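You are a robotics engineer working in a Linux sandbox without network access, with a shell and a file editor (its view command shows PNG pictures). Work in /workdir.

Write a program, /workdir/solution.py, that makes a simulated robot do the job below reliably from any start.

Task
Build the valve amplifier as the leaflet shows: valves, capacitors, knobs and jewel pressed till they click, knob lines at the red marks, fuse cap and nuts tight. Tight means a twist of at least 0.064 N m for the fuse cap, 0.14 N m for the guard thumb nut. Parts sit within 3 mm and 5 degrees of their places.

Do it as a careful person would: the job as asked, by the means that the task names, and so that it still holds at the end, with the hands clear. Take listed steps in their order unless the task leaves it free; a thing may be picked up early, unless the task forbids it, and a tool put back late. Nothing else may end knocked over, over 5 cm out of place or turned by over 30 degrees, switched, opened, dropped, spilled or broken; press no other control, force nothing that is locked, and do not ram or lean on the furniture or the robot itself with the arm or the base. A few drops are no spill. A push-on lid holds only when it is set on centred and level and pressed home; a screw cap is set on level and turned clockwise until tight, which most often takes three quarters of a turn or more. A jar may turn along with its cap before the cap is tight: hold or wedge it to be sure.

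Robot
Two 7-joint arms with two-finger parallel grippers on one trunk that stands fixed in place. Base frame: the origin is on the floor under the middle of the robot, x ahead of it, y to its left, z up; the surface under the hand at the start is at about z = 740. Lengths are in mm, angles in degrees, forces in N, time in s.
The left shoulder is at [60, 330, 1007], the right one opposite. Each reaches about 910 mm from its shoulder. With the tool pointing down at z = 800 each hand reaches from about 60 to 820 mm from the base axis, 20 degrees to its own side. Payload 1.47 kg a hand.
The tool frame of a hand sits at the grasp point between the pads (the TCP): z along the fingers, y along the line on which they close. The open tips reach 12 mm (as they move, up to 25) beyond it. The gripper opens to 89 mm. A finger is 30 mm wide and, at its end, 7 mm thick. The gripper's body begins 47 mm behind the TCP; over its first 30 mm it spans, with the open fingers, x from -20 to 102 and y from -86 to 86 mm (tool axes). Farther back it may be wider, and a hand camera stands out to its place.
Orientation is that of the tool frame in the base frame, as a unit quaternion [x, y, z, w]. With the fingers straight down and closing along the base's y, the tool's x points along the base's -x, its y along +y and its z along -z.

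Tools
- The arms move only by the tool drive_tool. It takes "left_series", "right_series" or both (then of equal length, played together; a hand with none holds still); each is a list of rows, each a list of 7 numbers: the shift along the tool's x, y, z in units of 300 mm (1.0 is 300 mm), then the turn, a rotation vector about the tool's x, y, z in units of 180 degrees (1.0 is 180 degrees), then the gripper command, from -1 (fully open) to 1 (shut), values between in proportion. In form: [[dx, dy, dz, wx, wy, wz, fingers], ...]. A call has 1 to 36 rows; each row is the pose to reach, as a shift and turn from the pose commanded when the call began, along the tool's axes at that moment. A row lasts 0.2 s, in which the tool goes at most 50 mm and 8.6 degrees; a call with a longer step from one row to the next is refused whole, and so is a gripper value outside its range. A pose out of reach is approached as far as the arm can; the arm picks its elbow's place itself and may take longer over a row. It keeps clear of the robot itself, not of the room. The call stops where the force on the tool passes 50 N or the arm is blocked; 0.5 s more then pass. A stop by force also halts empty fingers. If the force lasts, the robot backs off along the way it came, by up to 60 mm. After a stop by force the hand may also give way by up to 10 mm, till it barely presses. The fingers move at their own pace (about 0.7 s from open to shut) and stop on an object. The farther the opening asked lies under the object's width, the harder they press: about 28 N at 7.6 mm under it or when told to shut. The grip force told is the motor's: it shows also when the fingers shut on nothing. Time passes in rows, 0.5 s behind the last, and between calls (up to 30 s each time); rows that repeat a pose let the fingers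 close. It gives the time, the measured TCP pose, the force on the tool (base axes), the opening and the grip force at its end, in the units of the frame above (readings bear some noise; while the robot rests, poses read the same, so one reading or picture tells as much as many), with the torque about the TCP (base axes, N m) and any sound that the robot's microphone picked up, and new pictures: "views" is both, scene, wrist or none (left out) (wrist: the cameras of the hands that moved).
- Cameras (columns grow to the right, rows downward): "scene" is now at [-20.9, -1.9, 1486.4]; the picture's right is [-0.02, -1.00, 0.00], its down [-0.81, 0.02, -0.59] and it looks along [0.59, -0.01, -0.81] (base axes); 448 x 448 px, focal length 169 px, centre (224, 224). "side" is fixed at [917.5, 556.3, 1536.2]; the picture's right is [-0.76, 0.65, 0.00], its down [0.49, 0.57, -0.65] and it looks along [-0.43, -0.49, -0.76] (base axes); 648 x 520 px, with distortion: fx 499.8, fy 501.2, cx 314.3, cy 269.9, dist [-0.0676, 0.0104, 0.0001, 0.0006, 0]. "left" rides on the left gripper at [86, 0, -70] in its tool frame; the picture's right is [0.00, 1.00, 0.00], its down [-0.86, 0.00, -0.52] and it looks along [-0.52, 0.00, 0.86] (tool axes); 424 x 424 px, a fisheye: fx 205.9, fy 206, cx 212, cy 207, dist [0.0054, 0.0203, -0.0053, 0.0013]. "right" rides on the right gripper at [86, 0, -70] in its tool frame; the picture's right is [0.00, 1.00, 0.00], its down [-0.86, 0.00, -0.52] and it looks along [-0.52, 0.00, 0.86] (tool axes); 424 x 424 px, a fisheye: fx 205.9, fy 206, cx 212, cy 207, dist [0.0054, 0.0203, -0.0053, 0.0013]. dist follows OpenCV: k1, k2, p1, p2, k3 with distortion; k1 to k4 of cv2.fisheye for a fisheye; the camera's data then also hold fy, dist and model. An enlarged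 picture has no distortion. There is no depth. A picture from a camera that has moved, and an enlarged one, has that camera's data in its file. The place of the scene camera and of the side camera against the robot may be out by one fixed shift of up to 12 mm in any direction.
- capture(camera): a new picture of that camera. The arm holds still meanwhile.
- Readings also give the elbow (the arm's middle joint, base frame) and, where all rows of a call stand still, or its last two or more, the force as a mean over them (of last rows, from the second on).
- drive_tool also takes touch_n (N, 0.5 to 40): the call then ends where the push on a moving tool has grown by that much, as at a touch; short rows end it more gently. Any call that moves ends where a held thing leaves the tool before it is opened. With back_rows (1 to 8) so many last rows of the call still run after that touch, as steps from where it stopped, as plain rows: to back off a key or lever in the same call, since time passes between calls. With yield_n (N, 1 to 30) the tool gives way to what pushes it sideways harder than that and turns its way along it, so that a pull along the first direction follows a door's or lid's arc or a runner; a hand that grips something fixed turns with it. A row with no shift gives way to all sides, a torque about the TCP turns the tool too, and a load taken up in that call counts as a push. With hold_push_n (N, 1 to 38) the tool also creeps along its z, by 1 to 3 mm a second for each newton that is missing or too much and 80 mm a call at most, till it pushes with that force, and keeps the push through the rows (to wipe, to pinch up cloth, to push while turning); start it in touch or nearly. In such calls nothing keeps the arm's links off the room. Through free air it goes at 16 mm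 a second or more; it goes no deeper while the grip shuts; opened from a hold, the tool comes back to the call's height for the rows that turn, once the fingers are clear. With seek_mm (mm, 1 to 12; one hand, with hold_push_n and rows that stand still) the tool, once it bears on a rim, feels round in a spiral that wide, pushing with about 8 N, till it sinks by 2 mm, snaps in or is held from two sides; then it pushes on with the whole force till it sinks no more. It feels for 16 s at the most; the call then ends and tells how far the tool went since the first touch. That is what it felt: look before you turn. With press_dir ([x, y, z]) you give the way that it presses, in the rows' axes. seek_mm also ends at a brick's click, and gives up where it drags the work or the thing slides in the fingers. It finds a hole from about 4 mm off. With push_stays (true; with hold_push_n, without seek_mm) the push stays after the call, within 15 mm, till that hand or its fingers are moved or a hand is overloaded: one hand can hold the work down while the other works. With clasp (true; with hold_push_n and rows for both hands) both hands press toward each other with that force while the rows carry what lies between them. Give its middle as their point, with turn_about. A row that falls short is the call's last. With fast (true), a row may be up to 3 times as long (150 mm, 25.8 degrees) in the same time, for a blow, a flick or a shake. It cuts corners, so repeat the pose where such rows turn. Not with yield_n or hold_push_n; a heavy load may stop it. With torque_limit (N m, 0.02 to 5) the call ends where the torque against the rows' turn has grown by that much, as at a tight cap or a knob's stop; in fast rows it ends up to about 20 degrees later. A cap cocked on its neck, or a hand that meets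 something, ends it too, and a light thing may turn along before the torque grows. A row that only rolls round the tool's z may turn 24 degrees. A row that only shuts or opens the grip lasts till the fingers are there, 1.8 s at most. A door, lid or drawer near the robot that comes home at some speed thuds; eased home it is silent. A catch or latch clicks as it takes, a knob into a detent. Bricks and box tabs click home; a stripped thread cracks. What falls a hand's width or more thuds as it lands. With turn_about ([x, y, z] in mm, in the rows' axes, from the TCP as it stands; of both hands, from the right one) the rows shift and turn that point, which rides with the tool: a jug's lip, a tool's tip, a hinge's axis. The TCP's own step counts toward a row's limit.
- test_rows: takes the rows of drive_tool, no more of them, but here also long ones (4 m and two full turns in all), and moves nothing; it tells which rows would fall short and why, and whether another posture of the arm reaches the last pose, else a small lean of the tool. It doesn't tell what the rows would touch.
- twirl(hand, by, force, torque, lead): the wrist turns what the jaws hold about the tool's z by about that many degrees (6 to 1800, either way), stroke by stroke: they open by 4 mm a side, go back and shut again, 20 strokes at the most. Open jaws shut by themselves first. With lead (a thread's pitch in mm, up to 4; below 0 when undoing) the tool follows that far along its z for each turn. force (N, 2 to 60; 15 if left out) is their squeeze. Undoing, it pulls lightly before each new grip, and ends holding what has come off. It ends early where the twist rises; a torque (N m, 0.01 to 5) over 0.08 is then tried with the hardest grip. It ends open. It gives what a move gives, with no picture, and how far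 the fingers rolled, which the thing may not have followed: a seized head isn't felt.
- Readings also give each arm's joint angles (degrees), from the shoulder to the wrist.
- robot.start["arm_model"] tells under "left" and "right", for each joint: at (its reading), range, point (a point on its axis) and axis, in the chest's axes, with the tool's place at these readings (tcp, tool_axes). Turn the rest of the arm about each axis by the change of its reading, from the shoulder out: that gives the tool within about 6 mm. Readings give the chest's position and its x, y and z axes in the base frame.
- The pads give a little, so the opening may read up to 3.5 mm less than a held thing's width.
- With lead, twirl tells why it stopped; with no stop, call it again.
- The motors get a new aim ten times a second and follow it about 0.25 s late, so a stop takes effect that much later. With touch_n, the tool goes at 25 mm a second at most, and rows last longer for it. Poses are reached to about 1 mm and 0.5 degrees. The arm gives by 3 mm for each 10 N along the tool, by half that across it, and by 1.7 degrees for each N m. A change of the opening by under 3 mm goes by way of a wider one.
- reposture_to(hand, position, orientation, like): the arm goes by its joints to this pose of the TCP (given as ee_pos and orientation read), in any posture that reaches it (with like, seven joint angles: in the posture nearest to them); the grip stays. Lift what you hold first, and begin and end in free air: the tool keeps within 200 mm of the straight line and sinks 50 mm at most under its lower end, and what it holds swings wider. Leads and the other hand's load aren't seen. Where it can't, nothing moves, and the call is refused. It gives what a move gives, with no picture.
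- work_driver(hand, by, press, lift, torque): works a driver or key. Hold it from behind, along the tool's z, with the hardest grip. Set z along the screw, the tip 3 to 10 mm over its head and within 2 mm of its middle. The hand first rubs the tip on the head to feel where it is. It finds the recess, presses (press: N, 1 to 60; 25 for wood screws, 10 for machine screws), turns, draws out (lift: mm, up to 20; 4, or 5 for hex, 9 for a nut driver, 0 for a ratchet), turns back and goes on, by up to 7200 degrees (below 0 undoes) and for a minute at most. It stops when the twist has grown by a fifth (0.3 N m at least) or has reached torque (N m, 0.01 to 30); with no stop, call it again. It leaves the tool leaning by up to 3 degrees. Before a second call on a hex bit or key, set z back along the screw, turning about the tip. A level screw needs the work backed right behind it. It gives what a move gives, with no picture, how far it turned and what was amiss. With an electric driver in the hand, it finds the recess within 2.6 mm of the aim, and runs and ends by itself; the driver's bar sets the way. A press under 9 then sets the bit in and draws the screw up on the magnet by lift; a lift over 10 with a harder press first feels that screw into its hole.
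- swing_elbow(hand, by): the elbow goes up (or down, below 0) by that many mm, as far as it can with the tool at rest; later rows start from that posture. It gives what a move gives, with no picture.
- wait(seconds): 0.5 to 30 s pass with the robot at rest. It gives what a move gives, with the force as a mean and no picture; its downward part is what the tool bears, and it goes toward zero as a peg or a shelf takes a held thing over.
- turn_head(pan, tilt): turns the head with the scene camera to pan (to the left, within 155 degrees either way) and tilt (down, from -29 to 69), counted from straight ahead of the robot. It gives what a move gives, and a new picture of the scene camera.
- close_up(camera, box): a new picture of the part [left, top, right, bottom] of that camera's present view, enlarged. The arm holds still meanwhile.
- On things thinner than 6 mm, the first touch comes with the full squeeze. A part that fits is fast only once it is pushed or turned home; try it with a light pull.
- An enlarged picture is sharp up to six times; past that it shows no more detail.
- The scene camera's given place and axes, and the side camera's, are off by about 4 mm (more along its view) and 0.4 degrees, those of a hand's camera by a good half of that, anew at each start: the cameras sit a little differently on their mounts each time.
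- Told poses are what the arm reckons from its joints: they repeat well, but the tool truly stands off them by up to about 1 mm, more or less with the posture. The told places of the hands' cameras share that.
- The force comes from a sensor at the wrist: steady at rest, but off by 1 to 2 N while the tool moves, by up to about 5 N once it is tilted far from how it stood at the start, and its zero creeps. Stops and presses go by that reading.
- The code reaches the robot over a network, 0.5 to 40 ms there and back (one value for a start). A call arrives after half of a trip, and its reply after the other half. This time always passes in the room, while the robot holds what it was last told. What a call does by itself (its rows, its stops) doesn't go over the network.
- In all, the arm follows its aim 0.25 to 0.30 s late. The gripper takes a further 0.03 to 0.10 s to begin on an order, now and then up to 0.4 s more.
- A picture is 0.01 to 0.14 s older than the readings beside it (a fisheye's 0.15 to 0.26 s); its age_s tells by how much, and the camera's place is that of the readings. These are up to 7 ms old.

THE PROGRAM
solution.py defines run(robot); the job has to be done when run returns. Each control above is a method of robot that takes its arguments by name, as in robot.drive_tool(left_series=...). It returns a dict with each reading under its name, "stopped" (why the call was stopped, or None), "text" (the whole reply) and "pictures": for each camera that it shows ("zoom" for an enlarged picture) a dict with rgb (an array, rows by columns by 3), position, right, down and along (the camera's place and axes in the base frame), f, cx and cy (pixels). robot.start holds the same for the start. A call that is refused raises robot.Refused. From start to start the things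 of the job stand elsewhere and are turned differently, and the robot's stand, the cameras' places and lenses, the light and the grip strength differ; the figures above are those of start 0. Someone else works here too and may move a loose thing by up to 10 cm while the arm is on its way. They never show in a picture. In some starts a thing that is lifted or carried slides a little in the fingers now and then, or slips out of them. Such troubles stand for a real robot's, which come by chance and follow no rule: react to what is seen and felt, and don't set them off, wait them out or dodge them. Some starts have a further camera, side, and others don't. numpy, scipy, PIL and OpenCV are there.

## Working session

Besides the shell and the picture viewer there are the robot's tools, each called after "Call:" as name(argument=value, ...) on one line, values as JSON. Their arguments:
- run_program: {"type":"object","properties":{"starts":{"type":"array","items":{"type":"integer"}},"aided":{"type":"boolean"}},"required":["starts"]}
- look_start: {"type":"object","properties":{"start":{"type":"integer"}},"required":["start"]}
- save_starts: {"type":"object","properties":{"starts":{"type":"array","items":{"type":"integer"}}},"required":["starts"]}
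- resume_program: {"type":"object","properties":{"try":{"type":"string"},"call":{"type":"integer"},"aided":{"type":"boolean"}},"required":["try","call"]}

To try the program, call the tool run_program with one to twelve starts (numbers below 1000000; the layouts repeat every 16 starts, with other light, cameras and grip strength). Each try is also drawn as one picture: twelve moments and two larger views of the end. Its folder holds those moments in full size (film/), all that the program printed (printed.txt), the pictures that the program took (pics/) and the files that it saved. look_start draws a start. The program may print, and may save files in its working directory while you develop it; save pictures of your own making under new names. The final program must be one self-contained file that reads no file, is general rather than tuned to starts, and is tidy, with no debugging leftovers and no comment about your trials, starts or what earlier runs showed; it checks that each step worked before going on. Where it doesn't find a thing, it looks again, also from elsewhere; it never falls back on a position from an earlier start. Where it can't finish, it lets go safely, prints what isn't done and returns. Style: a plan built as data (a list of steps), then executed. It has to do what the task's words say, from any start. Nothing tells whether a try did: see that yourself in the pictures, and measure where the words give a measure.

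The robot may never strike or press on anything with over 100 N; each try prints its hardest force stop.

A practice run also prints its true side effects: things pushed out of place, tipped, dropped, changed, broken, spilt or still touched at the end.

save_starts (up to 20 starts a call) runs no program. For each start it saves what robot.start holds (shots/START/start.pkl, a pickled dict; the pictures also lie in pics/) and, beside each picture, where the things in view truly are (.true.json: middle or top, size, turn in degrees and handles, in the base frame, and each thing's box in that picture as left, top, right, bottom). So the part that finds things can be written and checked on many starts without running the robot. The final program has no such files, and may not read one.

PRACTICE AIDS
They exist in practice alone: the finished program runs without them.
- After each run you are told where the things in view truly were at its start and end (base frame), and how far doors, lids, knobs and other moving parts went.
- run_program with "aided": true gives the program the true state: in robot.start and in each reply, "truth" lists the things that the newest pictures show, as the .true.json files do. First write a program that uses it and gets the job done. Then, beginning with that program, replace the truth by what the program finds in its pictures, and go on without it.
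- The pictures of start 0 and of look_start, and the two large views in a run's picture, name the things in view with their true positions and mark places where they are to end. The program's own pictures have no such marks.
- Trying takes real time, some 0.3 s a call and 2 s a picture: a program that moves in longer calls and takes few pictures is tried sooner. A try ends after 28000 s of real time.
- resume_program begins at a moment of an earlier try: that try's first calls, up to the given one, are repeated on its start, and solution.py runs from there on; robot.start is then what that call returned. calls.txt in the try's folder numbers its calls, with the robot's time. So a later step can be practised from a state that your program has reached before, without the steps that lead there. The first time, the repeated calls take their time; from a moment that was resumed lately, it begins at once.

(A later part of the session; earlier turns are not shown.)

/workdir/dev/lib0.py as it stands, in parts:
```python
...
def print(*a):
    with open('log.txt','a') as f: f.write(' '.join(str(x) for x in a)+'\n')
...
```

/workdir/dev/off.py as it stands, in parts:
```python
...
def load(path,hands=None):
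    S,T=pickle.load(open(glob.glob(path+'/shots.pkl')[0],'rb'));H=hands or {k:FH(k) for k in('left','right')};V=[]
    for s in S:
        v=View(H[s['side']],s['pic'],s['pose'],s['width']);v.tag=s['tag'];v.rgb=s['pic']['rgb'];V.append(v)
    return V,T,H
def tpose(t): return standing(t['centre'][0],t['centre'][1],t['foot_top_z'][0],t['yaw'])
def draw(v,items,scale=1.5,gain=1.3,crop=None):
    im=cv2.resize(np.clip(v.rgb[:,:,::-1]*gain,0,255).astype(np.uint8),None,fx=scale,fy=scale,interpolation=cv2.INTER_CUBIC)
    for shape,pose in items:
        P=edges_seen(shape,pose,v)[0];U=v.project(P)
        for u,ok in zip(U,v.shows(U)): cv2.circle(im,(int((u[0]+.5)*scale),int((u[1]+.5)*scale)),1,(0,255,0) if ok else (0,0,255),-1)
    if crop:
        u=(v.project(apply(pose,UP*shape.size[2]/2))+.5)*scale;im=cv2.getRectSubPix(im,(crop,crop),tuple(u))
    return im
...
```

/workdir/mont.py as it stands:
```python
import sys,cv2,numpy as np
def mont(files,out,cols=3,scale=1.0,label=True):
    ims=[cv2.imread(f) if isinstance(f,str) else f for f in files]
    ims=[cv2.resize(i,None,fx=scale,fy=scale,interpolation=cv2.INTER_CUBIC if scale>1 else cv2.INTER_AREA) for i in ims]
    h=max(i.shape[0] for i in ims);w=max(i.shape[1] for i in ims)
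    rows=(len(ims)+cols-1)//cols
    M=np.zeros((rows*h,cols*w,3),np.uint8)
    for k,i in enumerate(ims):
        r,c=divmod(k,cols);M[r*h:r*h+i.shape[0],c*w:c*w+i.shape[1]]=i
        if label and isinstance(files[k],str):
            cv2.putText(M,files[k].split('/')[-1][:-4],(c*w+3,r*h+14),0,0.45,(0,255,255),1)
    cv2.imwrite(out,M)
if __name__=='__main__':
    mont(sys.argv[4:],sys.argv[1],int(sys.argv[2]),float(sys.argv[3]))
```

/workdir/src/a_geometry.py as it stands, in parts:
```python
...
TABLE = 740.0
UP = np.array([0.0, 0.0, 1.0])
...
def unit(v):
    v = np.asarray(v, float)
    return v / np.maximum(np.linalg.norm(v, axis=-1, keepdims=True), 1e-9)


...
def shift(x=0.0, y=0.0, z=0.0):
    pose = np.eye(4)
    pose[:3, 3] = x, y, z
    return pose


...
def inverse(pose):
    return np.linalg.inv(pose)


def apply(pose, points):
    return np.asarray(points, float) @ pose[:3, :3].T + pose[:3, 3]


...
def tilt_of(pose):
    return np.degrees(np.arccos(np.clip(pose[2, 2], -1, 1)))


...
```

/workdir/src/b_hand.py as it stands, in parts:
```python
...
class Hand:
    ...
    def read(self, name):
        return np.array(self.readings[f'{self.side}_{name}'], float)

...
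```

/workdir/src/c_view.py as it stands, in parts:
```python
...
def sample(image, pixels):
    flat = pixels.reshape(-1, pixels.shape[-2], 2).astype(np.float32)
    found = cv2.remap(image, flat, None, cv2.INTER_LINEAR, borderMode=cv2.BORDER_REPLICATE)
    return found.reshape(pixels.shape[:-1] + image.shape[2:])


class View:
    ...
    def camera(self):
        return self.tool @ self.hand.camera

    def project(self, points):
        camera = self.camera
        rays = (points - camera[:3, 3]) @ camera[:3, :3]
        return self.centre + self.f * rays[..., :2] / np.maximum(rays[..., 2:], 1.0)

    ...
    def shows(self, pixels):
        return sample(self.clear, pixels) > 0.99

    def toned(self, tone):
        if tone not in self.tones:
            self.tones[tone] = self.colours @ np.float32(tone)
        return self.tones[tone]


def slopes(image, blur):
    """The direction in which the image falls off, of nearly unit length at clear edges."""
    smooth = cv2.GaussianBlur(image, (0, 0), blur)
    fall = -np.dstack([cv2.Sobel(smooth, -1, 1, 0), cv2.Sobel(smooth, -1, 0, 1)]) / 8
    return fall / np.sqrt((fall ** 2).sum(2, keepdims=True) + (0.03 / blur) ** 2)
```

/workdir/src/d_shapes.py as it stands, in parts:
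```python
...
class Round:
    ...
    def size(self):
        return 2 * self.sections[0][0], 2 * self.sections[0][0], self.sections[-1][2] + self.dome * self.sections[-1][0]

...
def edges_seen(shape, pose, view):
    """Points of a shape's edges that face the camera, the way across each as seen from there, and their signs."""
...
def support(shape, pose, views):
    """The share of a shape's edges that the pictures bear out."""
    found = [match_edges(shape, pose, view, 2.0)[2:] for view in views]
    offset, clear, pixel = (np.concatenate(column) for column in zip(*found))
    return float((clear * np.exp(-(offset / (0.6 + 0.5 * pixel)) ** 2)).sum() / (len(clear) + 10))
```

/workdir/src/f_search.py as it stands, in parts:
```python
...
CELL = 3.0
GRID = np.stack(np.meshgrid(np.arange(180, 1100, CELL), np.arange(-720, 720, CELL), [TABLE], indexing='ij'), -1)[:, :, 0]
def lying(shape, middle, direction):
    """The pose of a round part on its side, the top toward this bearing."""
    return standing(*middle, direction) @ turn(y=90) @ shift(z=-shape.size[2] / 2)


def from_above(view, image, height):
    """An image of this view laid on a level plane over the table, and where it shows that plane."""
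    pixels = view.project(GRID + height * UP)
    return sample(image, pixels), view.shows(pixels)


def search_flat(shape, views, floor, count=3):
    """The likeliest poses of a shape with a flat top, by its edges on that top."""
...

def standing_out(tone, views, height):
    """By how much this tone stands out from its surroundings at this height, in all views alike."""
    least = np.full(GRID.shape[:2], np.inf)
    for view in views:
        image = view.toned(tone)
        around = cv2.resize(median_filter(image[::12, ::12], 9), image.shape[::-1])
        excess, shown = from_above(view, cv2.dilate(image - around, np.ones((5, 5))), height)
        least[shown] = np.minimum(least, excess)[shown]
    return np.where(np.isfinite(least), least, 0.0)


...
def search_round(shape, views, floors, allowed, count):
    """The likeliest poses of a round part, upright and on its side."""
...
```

View /workdir/start0/pics/000_scene.png

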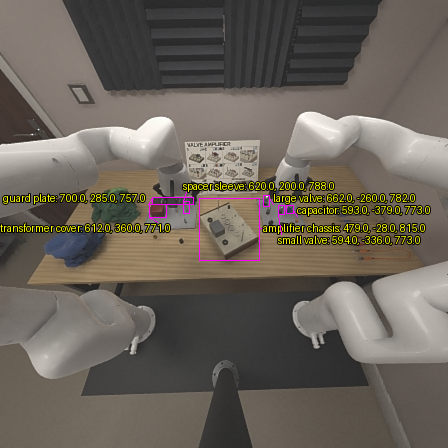

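View /workdir/start0/pics/000_side.png

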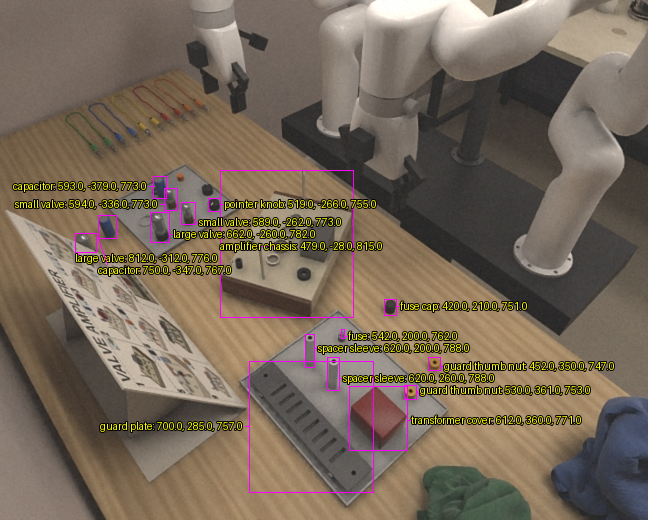

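```bash
cd /workdir; cat > dev/t2.py <<'EOF'
exec(open('dev/off.py').read())
ROUND=[(CAPACITOR,2),(LARGE_VALVE,2),(SMALL_VALVE,2),(SLEEVE,2),(FUSE_CAP,1),(KNOB,2),(NUT,2),(JEWEL,1),(FUSE,1)]
def inside(pose,size,margin=0,pts=GRID):
    return (abs(apply(inverse(pose),pts)[...,:2])<np.array(size[:2])/2+margin).all(-1)
for n in map(int,sys.argv[1:]):
    V,T,H=load(f'runs/01[12]_start{n}');t=time.time()
    tr=[t for t in T if 'chassis' in t['name']][0]
    ch=fit(CHASSIS,tpose(tr),V,(9,9,0,0,0,3),(5,4,3,2,2),list(H.values()))
    floors=np.zeros(GRID.shape[:2]);allowed=~inside(ch,CHASSIS.size)
    for sh in TRAYS:
        c=[fit(sh,p,V,(9,9,0,0,0,3),(8,6,4,3,2)) for p in search_flat(sh,V,0)];s=[support(sh,p,V) for p in c];p=c[np.argmax(s)]
        floors[inside(p,sh.size)]=TRAY_FLOOR
    print('start',n,round(time.time()-t,1))
    for kind,cnt in ROUND:
        t=time.time();sh=kind.shape
        c=search_round(sh,V,floors,allowed,cnt+3);t1=time.time()-t
        c=[fit(sh,p,V,(5,5,1,0,0,0 if tilt_of(p)<20 else 10),(4,3,2)) for p in c];s=[support(sh,p,V) for p in c]
        o=''
        for k in np.argsort(s)[::-1][:cnt+2]:
            m=apply(c[k],UP*sh.size[2]/2);d=[np.linalg.norm(m[:2]-t['centre'][:2]) for t in T];j=np.argmin(d)
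            o+=f' | {s[k]:.2f}{"L" if tilt_of(c[k])>20 else ""} '+((f'OK{d[j]:.0f}' if kind.name in T[j]['name'] and T[j]['name'].endswith(kind.name) else T[j]['name']) if d[j]<12 else str(m[:2].round()))
        print(f'  {kind.name:12s} {t1:.1f}/{time.time()-t:.1f}',o)
EOF
python3 dev/t2.py 16 28 20
```

```text
start 16 3.3
  capacitor    5.4/6.2  | 0.71 OK3 | 0.31 large valve | 0.29L [576. 714.] | 0.25L [577. 708.]
  large valve  21.0/22.2  | 0.36 [789. -98.] | 0.32L capacitor | 0.31 [ 789. -138.] | 0.30 small valve
  small valve  20.9/22.0  | 0.57 fuse cap | 0.53 OK2 | 0.44L [ 777. -114.] | 0.42L [ 777. -113.]
  sleeve       1.0/1.5  | 0.64 OK3 | 0.27 [638. 645.] | 0.25 [ 804. -104.] | 0.24 [918. -18.]
  fuse cap     1.3/1.7  | 0.78 OK1 | 0.51 small valve | 0.47 [ 590. -275.]
  knob         1.3/1.8  | 0.81 OK2 | 0.77 OK3 | 0.41 small valve | 0.35 small valve
  thumb nut    0.7/1.1  | 0.61 OK2 | 0.56 OK2 | 0.19 [ 336. -675.] | 0.18 [ 346. -718.]
  jewel        0.7/1.0  | 0.70 [ 525. -407.] | 0.37 guard thumb nut | 0.36 guard thumb nut
  fuse         0.8/1.1  | 0.65 [ 632. -652.] | 0.60 [ 594. -652.] | 0.57 [ 412. -652.]
start 28 3.0
  capacitor    7.1/7.8  | 0.63L OK1 | 0.55L OK1 | 0.51L OK10 | 0.50L [ 804. -287.]
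  large valve  20.5/21.5  | 0.81 OK2 | 0.64L OK2 | 0.52L [ 271. -292.] | 0.49L [271. 292.]
  small valve  20.4/21.3  | 0.76 OK2 | 0.46L large valve | 0.46 [811. 627.] | 0.39 [ 425. -621.]
  sleeve       0.7/1.1  | 0.33 [744. 657.] | 0.27 [711. 675.] | 0.27 [740. 623.] | 0.26 [742. 702.]
  fuse cap     1.1/1.3  | 0.87 OK0 | 0.65 small valve | 0.50 [ 796. -301.]
  knob         1.1/1.4  | 0.89 [ 562. -311.] | 0.87 OK1 | 0.41 small valve | 0.36 fuse cap
  thumb nut    0.6/0.9  | 0.64 OK0 | 0.55 OK0 | 0.25 [ 580. -349.] | 0.25 [790. 680.]
  jewel        0.6/0.8  | 0.83 [ 578. -350.] | 0.35 guard thumb nut | 0.32 [ 390. -643.]
  fuse         0.8/1.0  | 0.66 OK0 | 0.54 [ 422. -608.] | 0.43 [ 574. -607.]
start 20 2.7
  capacitor    4.4/5.0  | 0.77 OK3 | 0.39L [854. 637.] | 0.38L [861. 631.] | 0.35 large valve
  large valve  20.8/21.8  | 0.74 OK4 | 0.40L [ 322. -706.] | 0.36L [ 322. -610.] | 0.35 [ 398. -672.]
  small valve  20.7/21.6  | 0.68 OK4 | 0.41 [ 625. -670.] | 0.39L [ 627. -684.] | 0.35 [ 798. -110.]
  sleeve       0.7/1.1  | 0.35 [792. 601.] | 0.33 [792. 642.] | 0.30 [ 947. -190.] | 0.28 [802. 558.]
  fuse cap     1.1/1.4  | 0.92 OK3 | 0.50 small valve | 0.39 capacitor
  knob         1.1/1.4  | 0.86 OK3 | 0.85 OK3 | 0.40 small valve | 0.38 capacitor
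  thumb nut    0.6/0.9  | 0.65 OK2 | 0.59 OK2 | 0.33 [813. 675.] | 0.23 [ 631. -384.]
  jewel        0.6/0.8  | 0.76 [ 629. -385.] | 0.48 guard thumb nut | 0.33 [ 403. -693.]
  fuse         0.8/1.0  | 0.57 [ 440. -656.] | 0.53 [ 692. -655.] | 0.52 OK3
```

```bash
cd /workdir; cat > dev/t3.py <<'EOF'
exec(open('dev/off.py').read())
n=int(sys.argv[1]);V,T,H=load(f'runs/01[12]_start{n}')
c=np.array([float(sys.argv[2]),float(sys.argv[3]),770])
S=[v for v in V if v.shows(v.project(c[None]))[0]]
print(len(S),S[0].rgb.shape,S[0].f)
for t in T: print(t['name'],t['centre'],t['yaw'],t['tilt'])
mont([np.clip(v.rgb[:,:,::-1]*1.3,0,255).astype(np.uint8) for v in S],'v/a.png',3)
EOF
python3 dev/t3.py 16 620 -310
```

```text
4 (424, 424, 3) 445.6
amplifier chassis [479.0, -28.0, 815.0] 29.0 0
guard plate [700.0, 285.0, 757.0] -90.0 0
transformer cover [612.0, 360.0, 771.0] -90.0 0
spacer sleeve [620.0, 260.0, 788.0] -90.0 0
spacer sleeve [620.0, 200.0, 788.0] -90.0 0
fuse cap [420.0, 210.0, 751.0] 145.0 0
guard thumb nut [530.0, 361.0, 753.0] -24.0 0
guard thumb nut [452.0, 350.0, 747.0] -78.0 0
large valve [662.0, -260.0, 782.0] -62.0 0
small valve [589.0, -262.0, 773.0] -107.0 0
capacitor [593.0, -379.0, 773.0] 74.0 0
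pointer knob [519.0, -266.0, 755.0] -57.0 0
large valve [812.0, -312.0, 776.0] -162.0 0
small valve [594.0, -336.0, 773.0] -32.0 0
capacitor [750.0, -347.0, 767.0] 61.0 0
pointer knob [502.0, -322.0, 755.0] 146.0 0
fuse [542.0, 200.0, 762.0] -90.0 0
```

View /workdir/v/a.png

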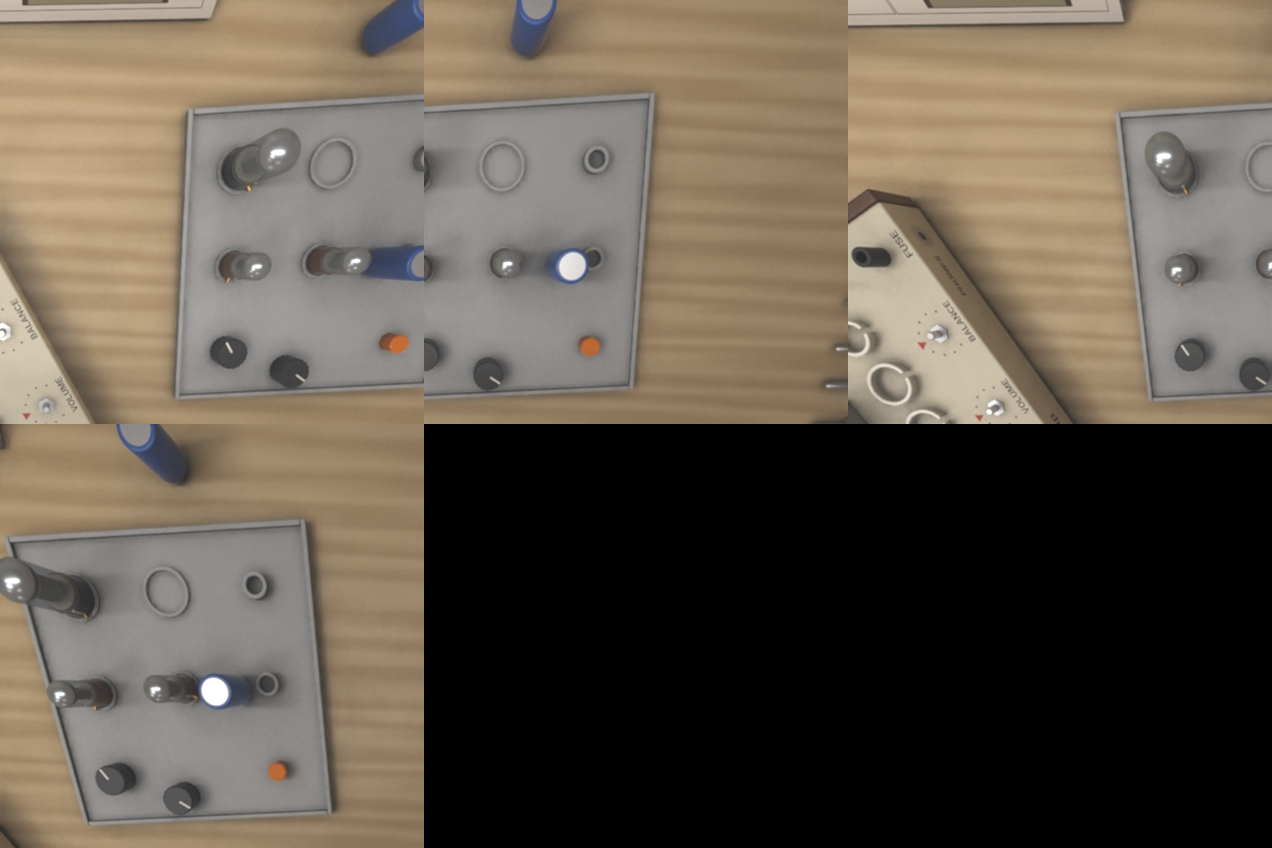

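```bash
cd /workdir; cat > dev/t3.py <<'EOF'
exec(open('dev/off.py').read())
ims=[]
for n in (16,20,25,28):
    V,T,H=load(f'runs/01[12]_start{n}')
    c=np.mean([t['centre'] for t in T if 'sleeve' in t['name']],0)-[25,0,0]
    S=[v for v in V if v.shows(v.project(c[None]))[0]]
    S=sorted(S,key=lambda v:np.linalg.norm(v.project(c)-212))[:4]
    for v in S: ims.append(cv2.getRectSubPix(np.clip(v.rgb[:,:,::-1]*1.3,0,255).astype(np.uint8),(260,240),tuple(v.project(c))))
    ims+=[ims[-1]*0]*(4-len(S))
mont(ims,'v/a.png',4,1.15)
EOF
python3 dev/t3.py
```

```text
(no output)
```

View /workdir/v/a.png

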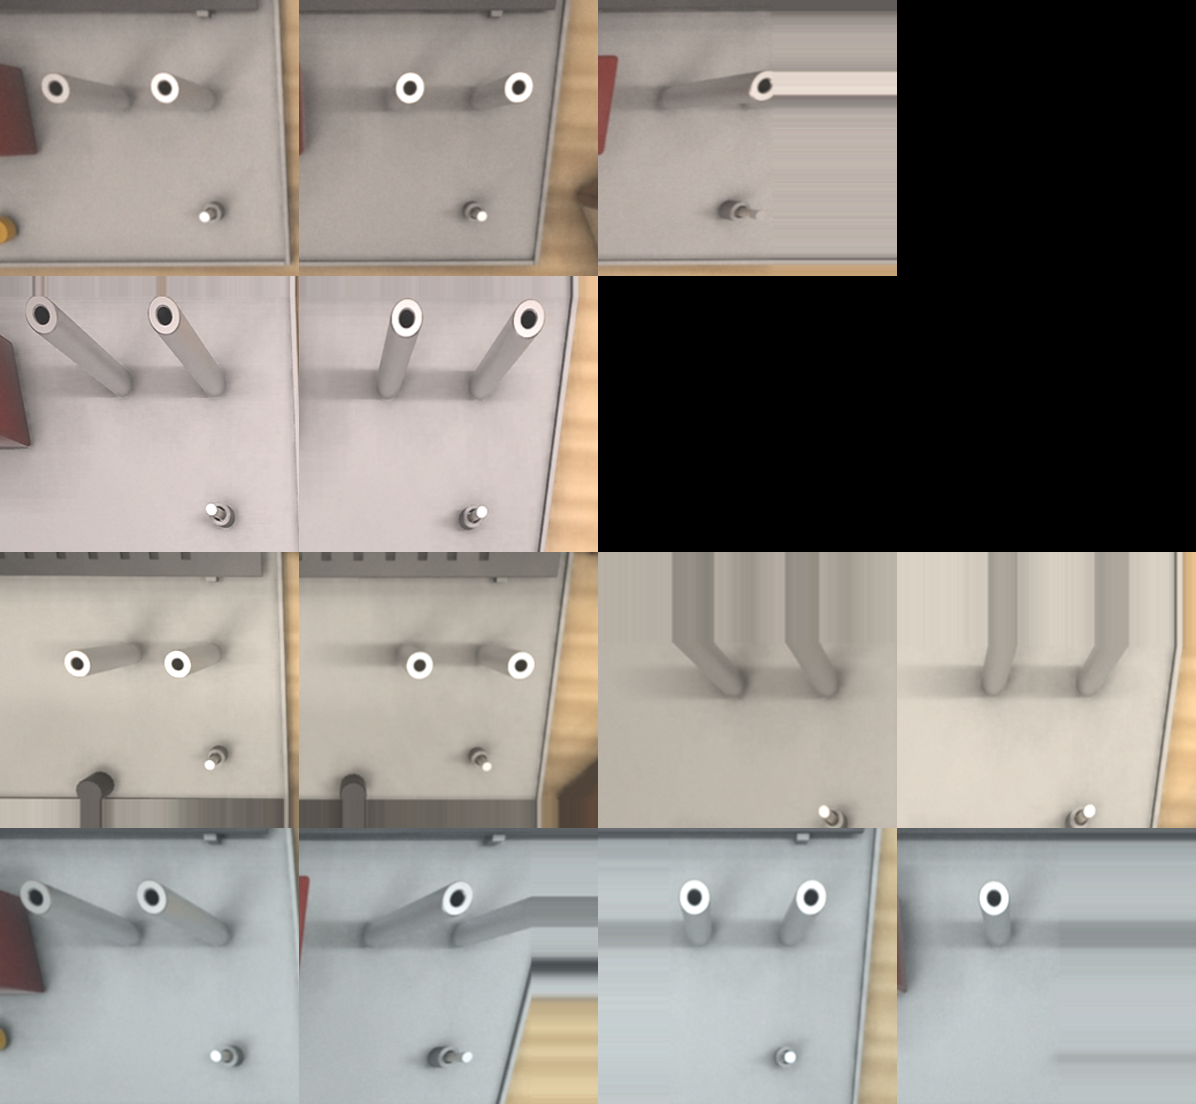

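```bash
cd /workdir; cat > dev/t4.py <<'EOF'
exec(open('dev/off.py').read())
def disc(r):
    n=2*int(round(r/CELL))+1;return cv2.getStructuringElement(cv2.MORPH_ELLIPSE,(n,n))
def bare_table(views):
    bare=np.zeros(GRID.shape[:2],bool)
    for hand in {v.hand for v in views}:
        own=[from_above(v,cv2.GaussianBlur(v.colours,(0,0),1),0) for v in views if v.hand is hand]
        px=np.concatenate([im[m] for im,m in own]);warm=px[:,0]-px[:,2]
        wood=np.median(px[warm>np.percentile(warm,50)],0)
        for im,m in own:
            d=im-wood
            bare|=m&(abs(d[...,0]-d[...,2])<0.15)&(abs(d[...,0]-d[...,1])<0.07)&(abs(d.mean(2)+0.1)<0.6)
    return bare
ims=[]
for n in range(16,32):
    V,T,H=load(f'runs/01[12]_start{n}')
    b=bare_table(V);im=np.dstack([b*255]*3).astype(np.uint8)
    big=cv2.morphologyEx(cv2.morphologyEx((~b).astype(np.uint8),cv2.MORPH_CLOSE,disc(3)),cv2.MORPH_OPEN,disc(24))>0
    im[big]=(120,60,60)
    for t in T: cv2.circle(im,(int((t['centre'][1]+720)/3),int((t['centre'][0]-180)/3)),2,(0,0,255),-1)
    ims.append(im[::-1,::-1].copy())
mont(ims,'v/a.png',4,0.8)
EOF
python3 dev/t4.py
```

```text
(no output)
```

View /workdir/v/a.png

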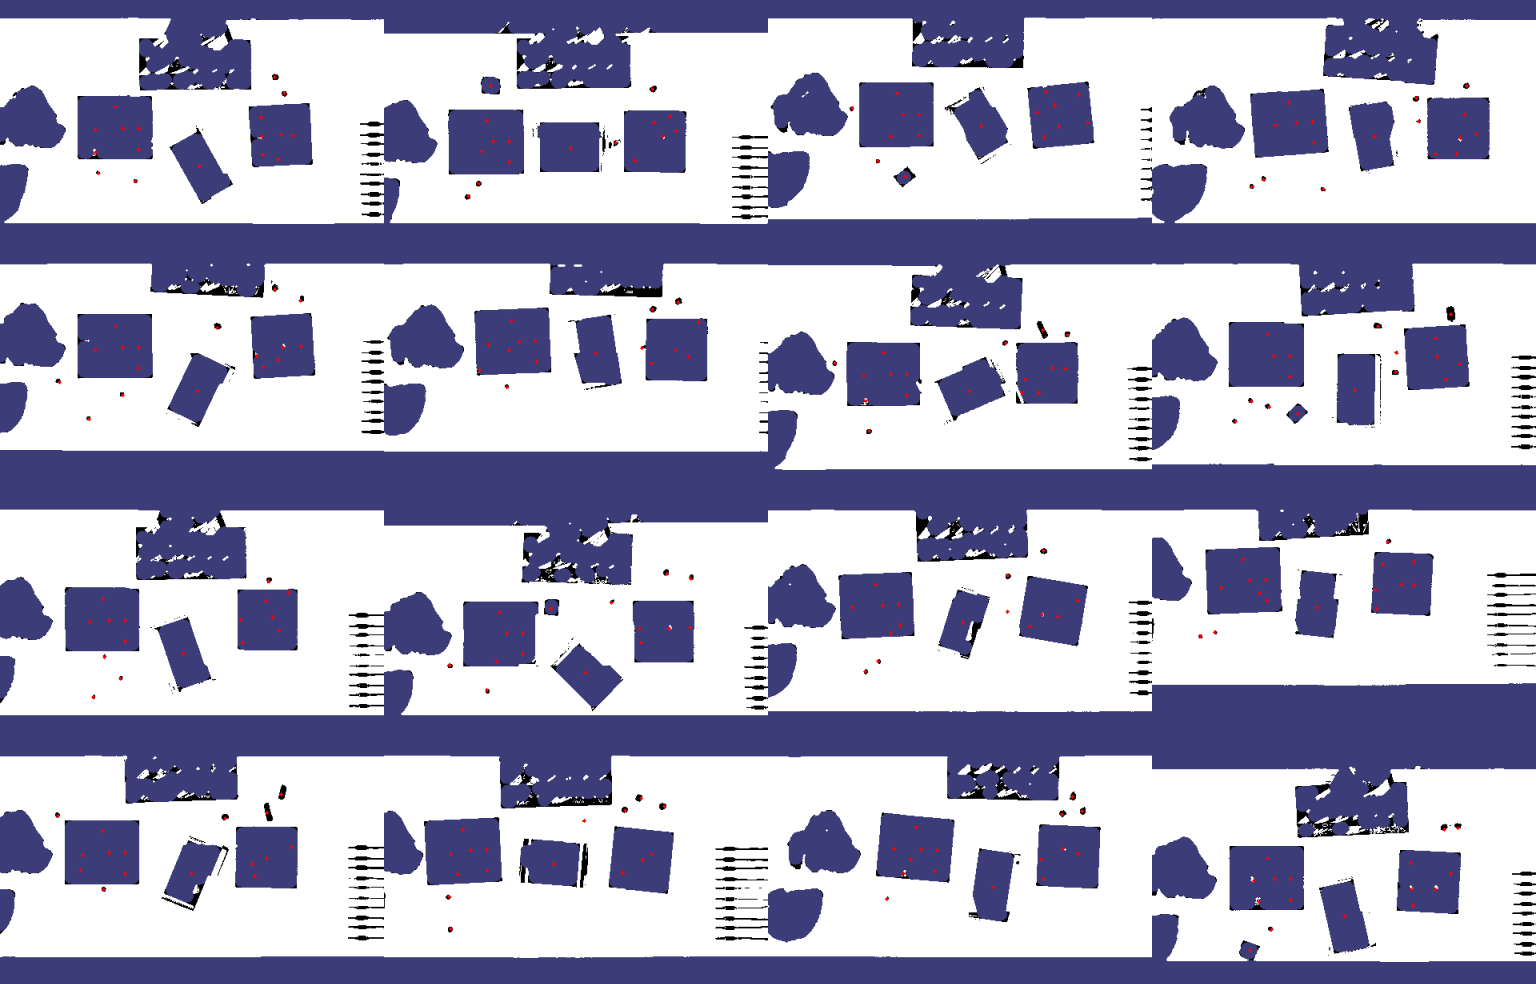

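```bash
cd /workdir; python3 - <<'EOF'
s=open('src/f_search.py').read()
i=s.index('def standing_out')
s=s[:i]+'''def disc(radius):
    across = 2 * round(radius / CELL) + 1
    return cv2.getStructuringElement(cv2.MORPH_ELLIPSE, (across, across))


def within(pose, size, margin=0.0, points=GRID):
    """Which points lie over the footprint of a box."""
    return (abs(apply(inverse(pose), points)[..., :2]) < np.array(size[:2]) / 2 + margin).all(-1)


def bare_table(views):
    """Where some view shows the wood, which has the warmer half of the colours."""
    bare = np.zeros(GRID.shape[:2], bool)
    for hand in {view.hand for view in views}:
        laid = [from_above(view, view.colours, 0.0) for view in views if view.hand is hand]
        colours = np.concatenate([image[shown] for image, shown in laid])
        warmth = colours[:, 0] - colours[:, 2]
        wood = np.median(colours[warmth >= np.median(warmth)], 0)
        for image, shown in laid:
            red, green, blue = np.moveaxis(image - wood, 2, 0)
            bare |= shown & (abs(red - blue) < 0.15) & (abs(red - green) < 0.07) & (abs(green + 0.1) < 0.6)
    return bare


def standing_out(tone, views, height, radius):
    """By how much this tone changes round each place at this height, in the view where it changes least."""
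    least = np.full(GRID.shape[:2], np.inf)
    for view in views:
        across = 2 * round(radius * view.f / (view.camera[2, 3] - TABLE - height)) + 1
        contrast = cv2.morphologyEx(view.toned(tone), cv2.MORPH_GRADIENT, np.ones((across, across)))
        contrast, shown = from_above(view, contrast, height)
        least[shown] = np.minimum(least, contrast)[shown]
    return np.where(np.isfinite(least), least, 0.0)


def agreement(shape, pose, shifts, views, fields):
    """How well the pictures' edges agree with the shape's, for each of these shifts of the pose."""
    total, count = np.zeros(len(shifts)), 25.0
    for view in views:
        points, across, signs = edges_seen(shape, pose, view)
        points, across, signs = points[signs != 0], across[signs != 0], signs[signs != 0]
        ways = unit(view.project(points + across) - view.project(points)) * signs[:, None]
        pixels = view.project(shifts[:, None] + points)
        shown = view.shows(pixels)
        total += ((sample(fields[view], pixels) * ways).sum(2) * shown).sum(1)
        count = count + shown.sum(1)
    return total / count


def search_round(shape, views, floors, allowed, count, on_side=False):
    """The likeliest poses of a round part, upright or on its side."""
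    radius, height = shape.size[0] / 2, shape.size[2]
    fields = {view: slopes(view.toned(shape.tone), 1.5 * view.f / (view.camera[2, 3] - TABLE)) for view in views}
    attitudes = [lying(shape, radius * UP, direction) for direction in range(0, 360, 15)] if on_side else [shift()]
    probe = radius if on_side else height - radius * shape.dome
    cells = allowed & (standing_out(shape.tone, views, probe + TRAY_FLOOR / 2, radius + 3) > 0.2)
    places = GRID[cells] + floors[cells][:, None] * UP
    _, patches = np.unique(places[:, :2] // 45, axis=0, return_inverse=True)
    found = []
    for patch in np.unique(patches):
        group = places[patches == patch]
        middle = group.mean(0)
        near = [view for view in views if view.shows(view.project(group + probe * UP)).any()]
        for attitude in attitudes:
            scores = agreement(shape, shift(*middle) @ attitude, group - middle, near, fields)
            found.append((scores.max(), shift(*group[scores.argmax()]) @ attitude))
    best = []
    for score, pose in sorted(found, key=lambda entry: -entry[0]):
        if score < 0.15 or len(best) == count:
            break
        if all(abs(apply(pose - other, [0 * UP, height * UP])).max() > 12 for other in best):
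            best.append(pose)
    return best
'''
open('src/f_search.py','w').write(s)
EOF
cat > dev/t2.py <<'EOF'
exec(open('dev/off.py').read())
ROUND=[(CAPACITOR,2),(LARGE_VALVE,2),(SMALL_VALVE,2),(SLEEVE,2),(FUSE_CAP,1),(KNOB,2),(NUT,2),(JEWEL,1),(FUSE,1)]
for n in map(int,sys.argv[1:]):
    V,T,H=load(f'runs/01[12]_start{n}');t=time.time()
    tr=[t for t in T if 'chassis' in t['name']][0]
    ch=fit(CHASSIS,tpose(tr),V,(9,9,0,0,0,3),(5,4,3,2,2),list(H.values()))
    floors=np.zeros(GRID.shape[:2]);allowed=~within(ch,CHASSIS.size);known=within(ch,CHASSIS.size,10)
    for sh,fl in ((TRAYS[0],0),(TRAYS[1],0),(PLATE.shape,15),(COVER.shape,3)):
        c=[fit(sh,p,V,(9,9,0,0,0,3),(8,6,4,3,2)) for p in search_flat(sh,V,fl)];s=[support(sh,p,V) for p in c];p=c[np.argmax(s)]
        known|=within(p,sh.size,10)
        if fl: allowed&=~within(p,sh.size)
        else: floors[within(p,sh.size)]=TRAY_FLOOR
    clutter=cv2.morphologyEx(cv2.morphologyEx(np.uint8(~bare_table(V)&~known),cv2.MORPH_CLOSE,disc(21)),cv2.MORPH_OPEN,disc(30))>0
    allowed&=~clutter|known
    o=f'start {n} {time.time()-t:.0f}s'
    for kind,cnt in ROUND:
        t=time.time();sh=kind.shape
        c=search_round(sh,V,floors,allowed,cnt+3)
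        if sh.sign and sh.size[2]>40: c+=search_round(sh,V,floors,allowed,cnt+2,True)
        c=[fit(sh,p,V,(5,5,1,0,0,0 if tilt_of(p)<20 else 10),(4,3,2)) for p in c];s=[support(sh,p,V) for p in c]
        o+=f'\n  {kind.name[:7]:7s} {time.time()-t:.0f}s'
        for k in np.argsort(s)[::-1][:cnt+1]:
            m=apply(c[k],UP*sh.size[2]/2);d=[np.linalg.norm(m[:2]-t['centre'][:2]) for t in T];j=np.argmin(d)
            o+=f' | {s[k]:.2f}{"L" if tilt_of(c[k])>20 else ""} '+((f'OK{d[j]:.0f}' if kind.name in T[j]['name'] and T[j]['name'].endswith(kind.name) else T[j]['name']) if d[j]<12 else str(m[:2].round()))
    print(o)
EOF
python3 dev/t2.py 16 17 28
```

```text
start 16 7s
  capacit 14s | 0.71 OK3 | 0.65 OK2 | 0.31 large valve
  large v 38s | 0.59 OK4 | 0.35 pointer knob | 0.32 pointer knob
  small v 34s | 0.57 fuse cap | 0.53 OK2 | 0.51 OK6
  sleeve  2s | 0.68 OK3 | 0.64 OK3 | 0.18 [ 376. -607.]
  fuse ca 2s | 0.78 OK1 | 0.51 small valve
  knob    2s | 0.81 OK2 | 0.77 OK3 | 0.40 small valve
  thumb n 2s | 0.61 OK2 | 0.56 OK2 | 0.25 [737. 678.]
  jewel   1s | 0.70 [ 525. -407.] | 0.37 guard thumb nut
  fuse    1s | 0.59 OK2 | 0.46 [ 763. -120.]
start 17 6s
  capacit 13s | 0.72 OK1 | 0.68 OK1 | 0.32 large valve
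  large v 36s | 0.37 [ 491. -282.] | 0.37 capacitor | 0.34 pointer knob
  small v 32s | 0.73 OK2 | 0.54 fuse cap | 0.41 [ 589. -631.]
  sleeve  2s | 0.77 OK1 | 0.69 OK1 | 0.28 [ 778. -190.]
  fuse ca 2s | 0.92 OK1 | 0.67 small valve
  knob    2s | 0.90 OK2 | 0.88 [ 491. -281.] | 0.44 capacitor
  thumb n 1s | 0.62 OK1 | 0.61 OK1 | 0.34 [ 576. -167.]
  jewel   1s | 0.82 [ 496. -367.] | 0.35 guard thumb nut
  fuse    1s | 0.61 OK1 | 0.47 [ 585. -608.]
start 28 7s
  capacit 13s | 0.63L OK1 | 0.55L OK1 | 0.51L OK10
  large v 38s | 0.81 OK2 | 0.64L OK2 | 0.45 [ 562. -311.]
  small v 33s | 0.76 OK2 | 0.56 fuse cap | 0.54 OK1
  sleeve  2s | 0.71 OK0 | 0.69 OK0 | 0.41 [603. 433.]
  fuse ca 2s | 0.87 OK0 | 0.65 small valve
  knob    2s | 0.89 [ 562. -311.] | 0.87 OK1 | 0.41 small valve
  thumb n 1s | 0.64 OK0 | 0.55 OK0 | 0.25 [ 580. -349.]
  jewel   1s | 0.83 [ 578. -350.] | 0.42 guard thumb nut
  fuse    1s | 0.66 OK0 | 0.39 [ 352. -597.]
```

```bash
cd /workdir; cat > dev/t3.py <<'EOF'
exec(open('dev/off.py').read())
ims=[]
for n,names in ((16,['large valve']),(17,['large valve','small valve'])):
    V,T,H=load(f'runs/01[12]_start{n}')
    tr=[t for t in T if 'chassis' in t['name']][0]
    ch=fit(CHASSIS,tpose(tr),V,(9,9,0,0,0,3),(5,4,3,2,2),list(H.values()))
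    for t in T:
        if t['name'] not in names or (t['name']=='small valve' and t['tilt']<20): continue
        sh=(LARGE_VALVE if 'large' in t['name'] else SMALL_VALVE).shape
        c=np.array(t['centre'])
        P=[tpose(t)] if t['tilt']<20 else [lying(sh,c,d) for d in range(0,360,15)]
        P=[fit(sh,p,V,(5,5,1,0,0,10*(t['tilt']>20)),(4,3,2)) for p in P];p=max(P,key=lambda p:support(sh,p,V))
        print(n,t,support(sh,p,V),p[:3,3])
        S=[v for v in V if v.shows(v.project(c[None]))[0]][:4]
        for v in S: ims.append(draw(v,[(sh,p)],2.2,1.3,280))
        ims+=[ims[-1]*0]*(4-len(S))
mont(ims,'v/a.png',4,1)
EOF
python3 dev/t3.py | cut -c1-300
```

```text
16 {'name': 'large valve', 'centre': [662.0, -260.0, 782.0], 'size': [28.0, 32.0, 72.0], 'yaw': -62.0, 'tilt': 0, 'foot_top_z': [746.0, 818.0]} 0.5961259532873069 [ 662.28 -256.52  747.98]
16 {'name': 'large valve', 'centre': [812.0, -312.0, 776.0], 'size': [28.0, 32.0, 72.0], 'yaw': -162.0, 'tilt': 0, 'foot_top_z': [740.0, 812.0]} 0.7005616971113554 [ 811.27 -310.59  742.95]
17 {'name': 'large valve', 'centre': [767.0, -287.0, 776.0], 'size': [28.0, 32.0, 72.0], 'yaw': 131.0, 'tilt': 0, 'foot_top_z': [740.0, 812.0]} 0.6808552025519329 [ 764.94 -289.67  742.02]
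17 {'name': 'small valve', 'centre': [565.0, -148.0, 752.0], 'size': [21.0, 24.0, 55.0], 'yaw': 30.0, 'tilt': 91, 'foot_top_z': [737.0, 766.0]} 0.3805787268429974 [ 577.54 -170.11  749.91]
17 {'name': 'large valve', 'centre': [641.0, -294.0, 782.0], 'size': [28.0, 32.0, 72.0], 'yaw': -131.0, 'tilt': 0, 'foot_top_z': [746.0, 818.0]} 0.4992571082351167 [ 641.23 -295.85  747.56]
```

View /workdir/v/a.png

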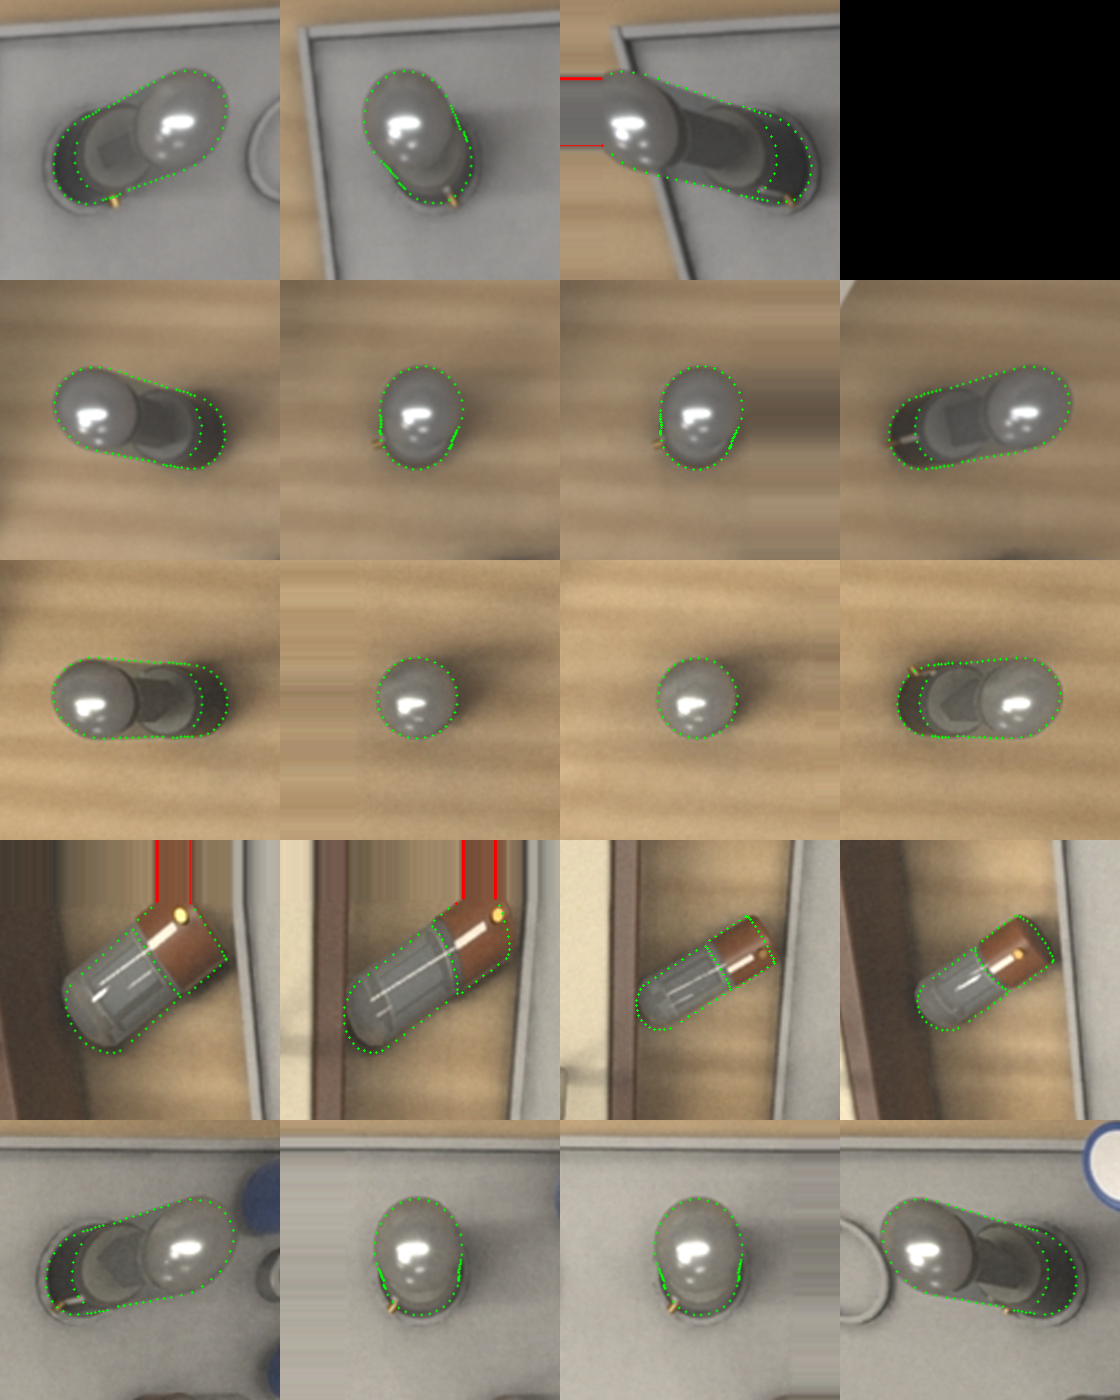

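```bash
cd /workdir; cat > dev/t2.py <<'EOF'
exec(open('dev/off.py').read())
ROUND=[(CAPACITOR,2),(KNOB,2),(FUSE_CAP,1),(JEWEL,1),(NUT,2),(SLEEVE,2),(LARGE_VALVE,2),(SMALL_VALVE,2),(FUSE,1)]
def cover(sh,p,margin=0):
    q=apply(inverse(p),GRID+(apply(p,UP*sh.size[2]/2)[2]-TABLE)*UP);return (np.hypot(q[...,0],q[...,1])<sh.size[0]/2+margin)&(q[...,2]>-margin)&(q[...,2]<sh.size[2]+margin)
for n in map(int,sys.argv[1:]):
    V,T,H=load(f'runs/01[12]_start{n}');t=time.time()
    tr=[t for t in T if 'chassis' in t['name']][0]
    ch=fit(CHASSIS,tpose(tr),V,(9,9,0,0,0,3),(5,4,3,2,2),list(H.values()))
    floors=np.zeros(GRID.shape[:2]);allowed=~within(ch,CHASSIS.size);known=within(ch,CHASSIS.size,10)
    for sh,fl in ((TRAYS[0],0),(TRAYS[1],0),(PLATE.shape,15),(COVER.shape,3)):
        c=[fit(sh,p,V,(9,9,0,0,0,3),(8,6,4,3,2)) for p in search_flat(sh,V,fl)];s=[support(sh,p,V) for p in c];p=c[np.argmax(s)]
        known|=within(p,sh.size,10)
        if fl: allowed&=~within(p,sh.size)
        else: floors[within(p,sh.size)]=TRAY_FLOOR
    clutter=cv2.morphologyEx(cv2.morphologyEx(np.uint8(~bare_table(V)&~known),cv2.MORPH_CLOSE,disc(21)),cv2.MORPH_OPEN,disc(30))>0
    allowed&=~clutter|known
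    o=f'start {n}'
    for kind,cnt in ROUND:
        sh=kind.shape;C=[]
        for side in (False,True):
            for p in search_round(sh,V,floors,allowed,cnt+6,side):
                p=fit(sh,p,V,(5,5,1,0,0,10*side),(4,3,2));C.append((support(sh,p,V),p))
            C.sort(key=lambda e:-e[0])
            if not(sh.sign and sh.size[2]>40) or len(C)>=cnt and C[cnt-1][0]>0.48: break
        o+=f' | {kind.name[:5]}';k=0
        for s,p in C:
            m=apply(p,UP*sh.size[2]/2)
            if not allowed[tuple(np.rint((m[:2]-GRID[0,0,:2])/CELL).astype(int))]: continue
            d=[np.linalg.norm(m[:2]-t['centre'][:2]) for t in T];j=np.argmin(d);ok=d[j]<8 and T[j]['name'].endswith(kind.name)
            k+=1
            if k>cnt: o+=f' ({s*100:.0f})';break
            o+=f' {s*100:.0f}{"L" if tilt_of(p)>20 else ""}'+('' if ok else '!'+T[j]['name'] if d[j]<12 else '?' if s>.6 else str(m[:2].round()))
            allowed&=~cover(sh,p,4)
    print(o,f'{time.time()-t:.0f}s',flush=True)
EOF
python3 dev/t2.py 16 17 18 19 20 21 22 23 > v/o1 & python3 dev/t2.py 24 25 26 27 28 29 30 31 > v/o2; wait; cat v/o1 v/o2
```

```text
start 16 | capac 71 65 (31) | knob 81 77 (40) | fuse  78 (51) | jewel 70? (37) | thumb 61 56 (25) | sleev 68 64 (22) | large 70 59 (30) | small 53 51 (28) | fuse 59 (46) 36s
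start 17 | capac 72 68 (32) | knob 90 88? (35) | fuse  92 (67) | jewel 82? (35) | thumb 62 61 (34) | sleev 77 69 (28) | large 69 51 (35) | small 73 41[ 589. -631.] (35) | fuse 61 (47) 69s
start 18 | capac 70 67 (19) | knob 83 72? (42) | fuse  90 (62) | jewel 75? (44) | thumb 71 63 (21) | sleev 69 67 (23) | large 62 30L[ 597. -379.] (28) | small 66 40L[ 537. -719.] (38) | fuse 69 (48) 118s
start 19 | capac 74 70 (37) | knob 87 83 (50) | fuse  87 (61) | jewel 82? (34) | thumb 56 51 (32) | sleev 74 69 (32) | large 77 70 (40) | small 70 70 (34) | fuse 62 (36) 33s
start 20 | capac 77 71 (35) | knob 86 85 (55) | fuse  92 (61) | jewel 76? (48) | thumb 65 59 (33) | sleev 68 66 (25) | large 74 73 (31) | small 68 61 (31) | fuse 52 (31) 31s
start 21 | capac 74 70 (32) | knob 88? 85 (51) | fuse  90 (56) | jewel 77? (33) | thumb 65 64 (19) | sleev 72 67 (31) | large 80 74 (35) | small 71 62 (34) | fuse 61 (59) 31s
start 22 | capac 78 76 (31) | knob 91 84 (54) | fuse  91 (57) | jewel 82? (49) | thumb 69 65 (30) | sleev 69 66 (34) | large 78 67L (38) | small 69 66 (34) | fuse 62 (37) 60s
start 23 | capac 73 52L (37) | knob 89 86 (49) | fuse  87 (68) | jewel 81? (36) | thumb 61 58 (34) | sleev 74 64 (28) | large 78 57 (37) | small 73 61 (37) | fuse 59[ 352. -654.] (47) 34s
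start 24 | capac 69 69 (32) | knob 85? 85 (42) | fuse  89 (63) | jewel 76? (36) | thumb 60 59 (33) | sleev 72 72 (32) | large 66 63 (34) | small 72 57 (33) | fuse 68 (39) 39s
start 25 | capac 74 65 (37) | knob 90? 89 (48) | fuse  60!small valve (46) | jewel 80? (38) | thumb 37 36 (29) | sleev 23[346. 609.] 22[ 746. -122.] (22) | large 76 64 (37) | small 71 38L[ 594. -368.] (37) | fuse 45[ 587. -652.] (42) 62s
start 26 | capac 76 75 (33) | knob 90? 89 (56) | fuse  83 (68) | jewel 81? (40) | thumb 64 64 (20) | sleev 75 71 (24) | large 78 77 (31) | small 76 67 (33) | fuse 67 (45) 36s
start 27 | capac 74 72 (34) | knob 87? 80 (52) | fuse  90 (59) | jewel 77? (38) | thumb 64 58 (25) | sleev 79 76 (31) | large 69 60 (39) | small 69 53 (31) | fuse 65 (38) 27s
start 28 | capac 63L 55L (50) | knob 89? 87 (52) | fuse  87 (65) | jewel 83? (42) | thumb 64 55 (20) | sleev 71 69 (41) | large 81 64L (34) | small 76 54 (34) | fuse 66 (39) 88s
start 29 | capac 75 55L (37) | knob 88? 88 (53) | fuse  86 (67) | jewel 82? (45) | thumb 56 55 (22) | sleev 72 70 (29) | large 77 76 (34) | small 80 55 (33) | fuse 65 (37) 50s
start 30 | capac 76 73 (35) | knob 87 87? (52) | fuse  87 (60) | jewel 80? (35) | thumb 65 63 (36) | sleev 68 67 (25) | large 76 74 (36) | small 75 37[ 391. -193.] (37) | fuse 77 (27) 60s
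start 31 | capac 67 66 (32) | knob 71 70? (44) | fuse  90 (52) | jewel 65? (35) | thumb 68 64 (14) | sleev 72 61 (23) | large 67 59 (33) | small 62 62 (35) | fuse 66 (38) 31s
```

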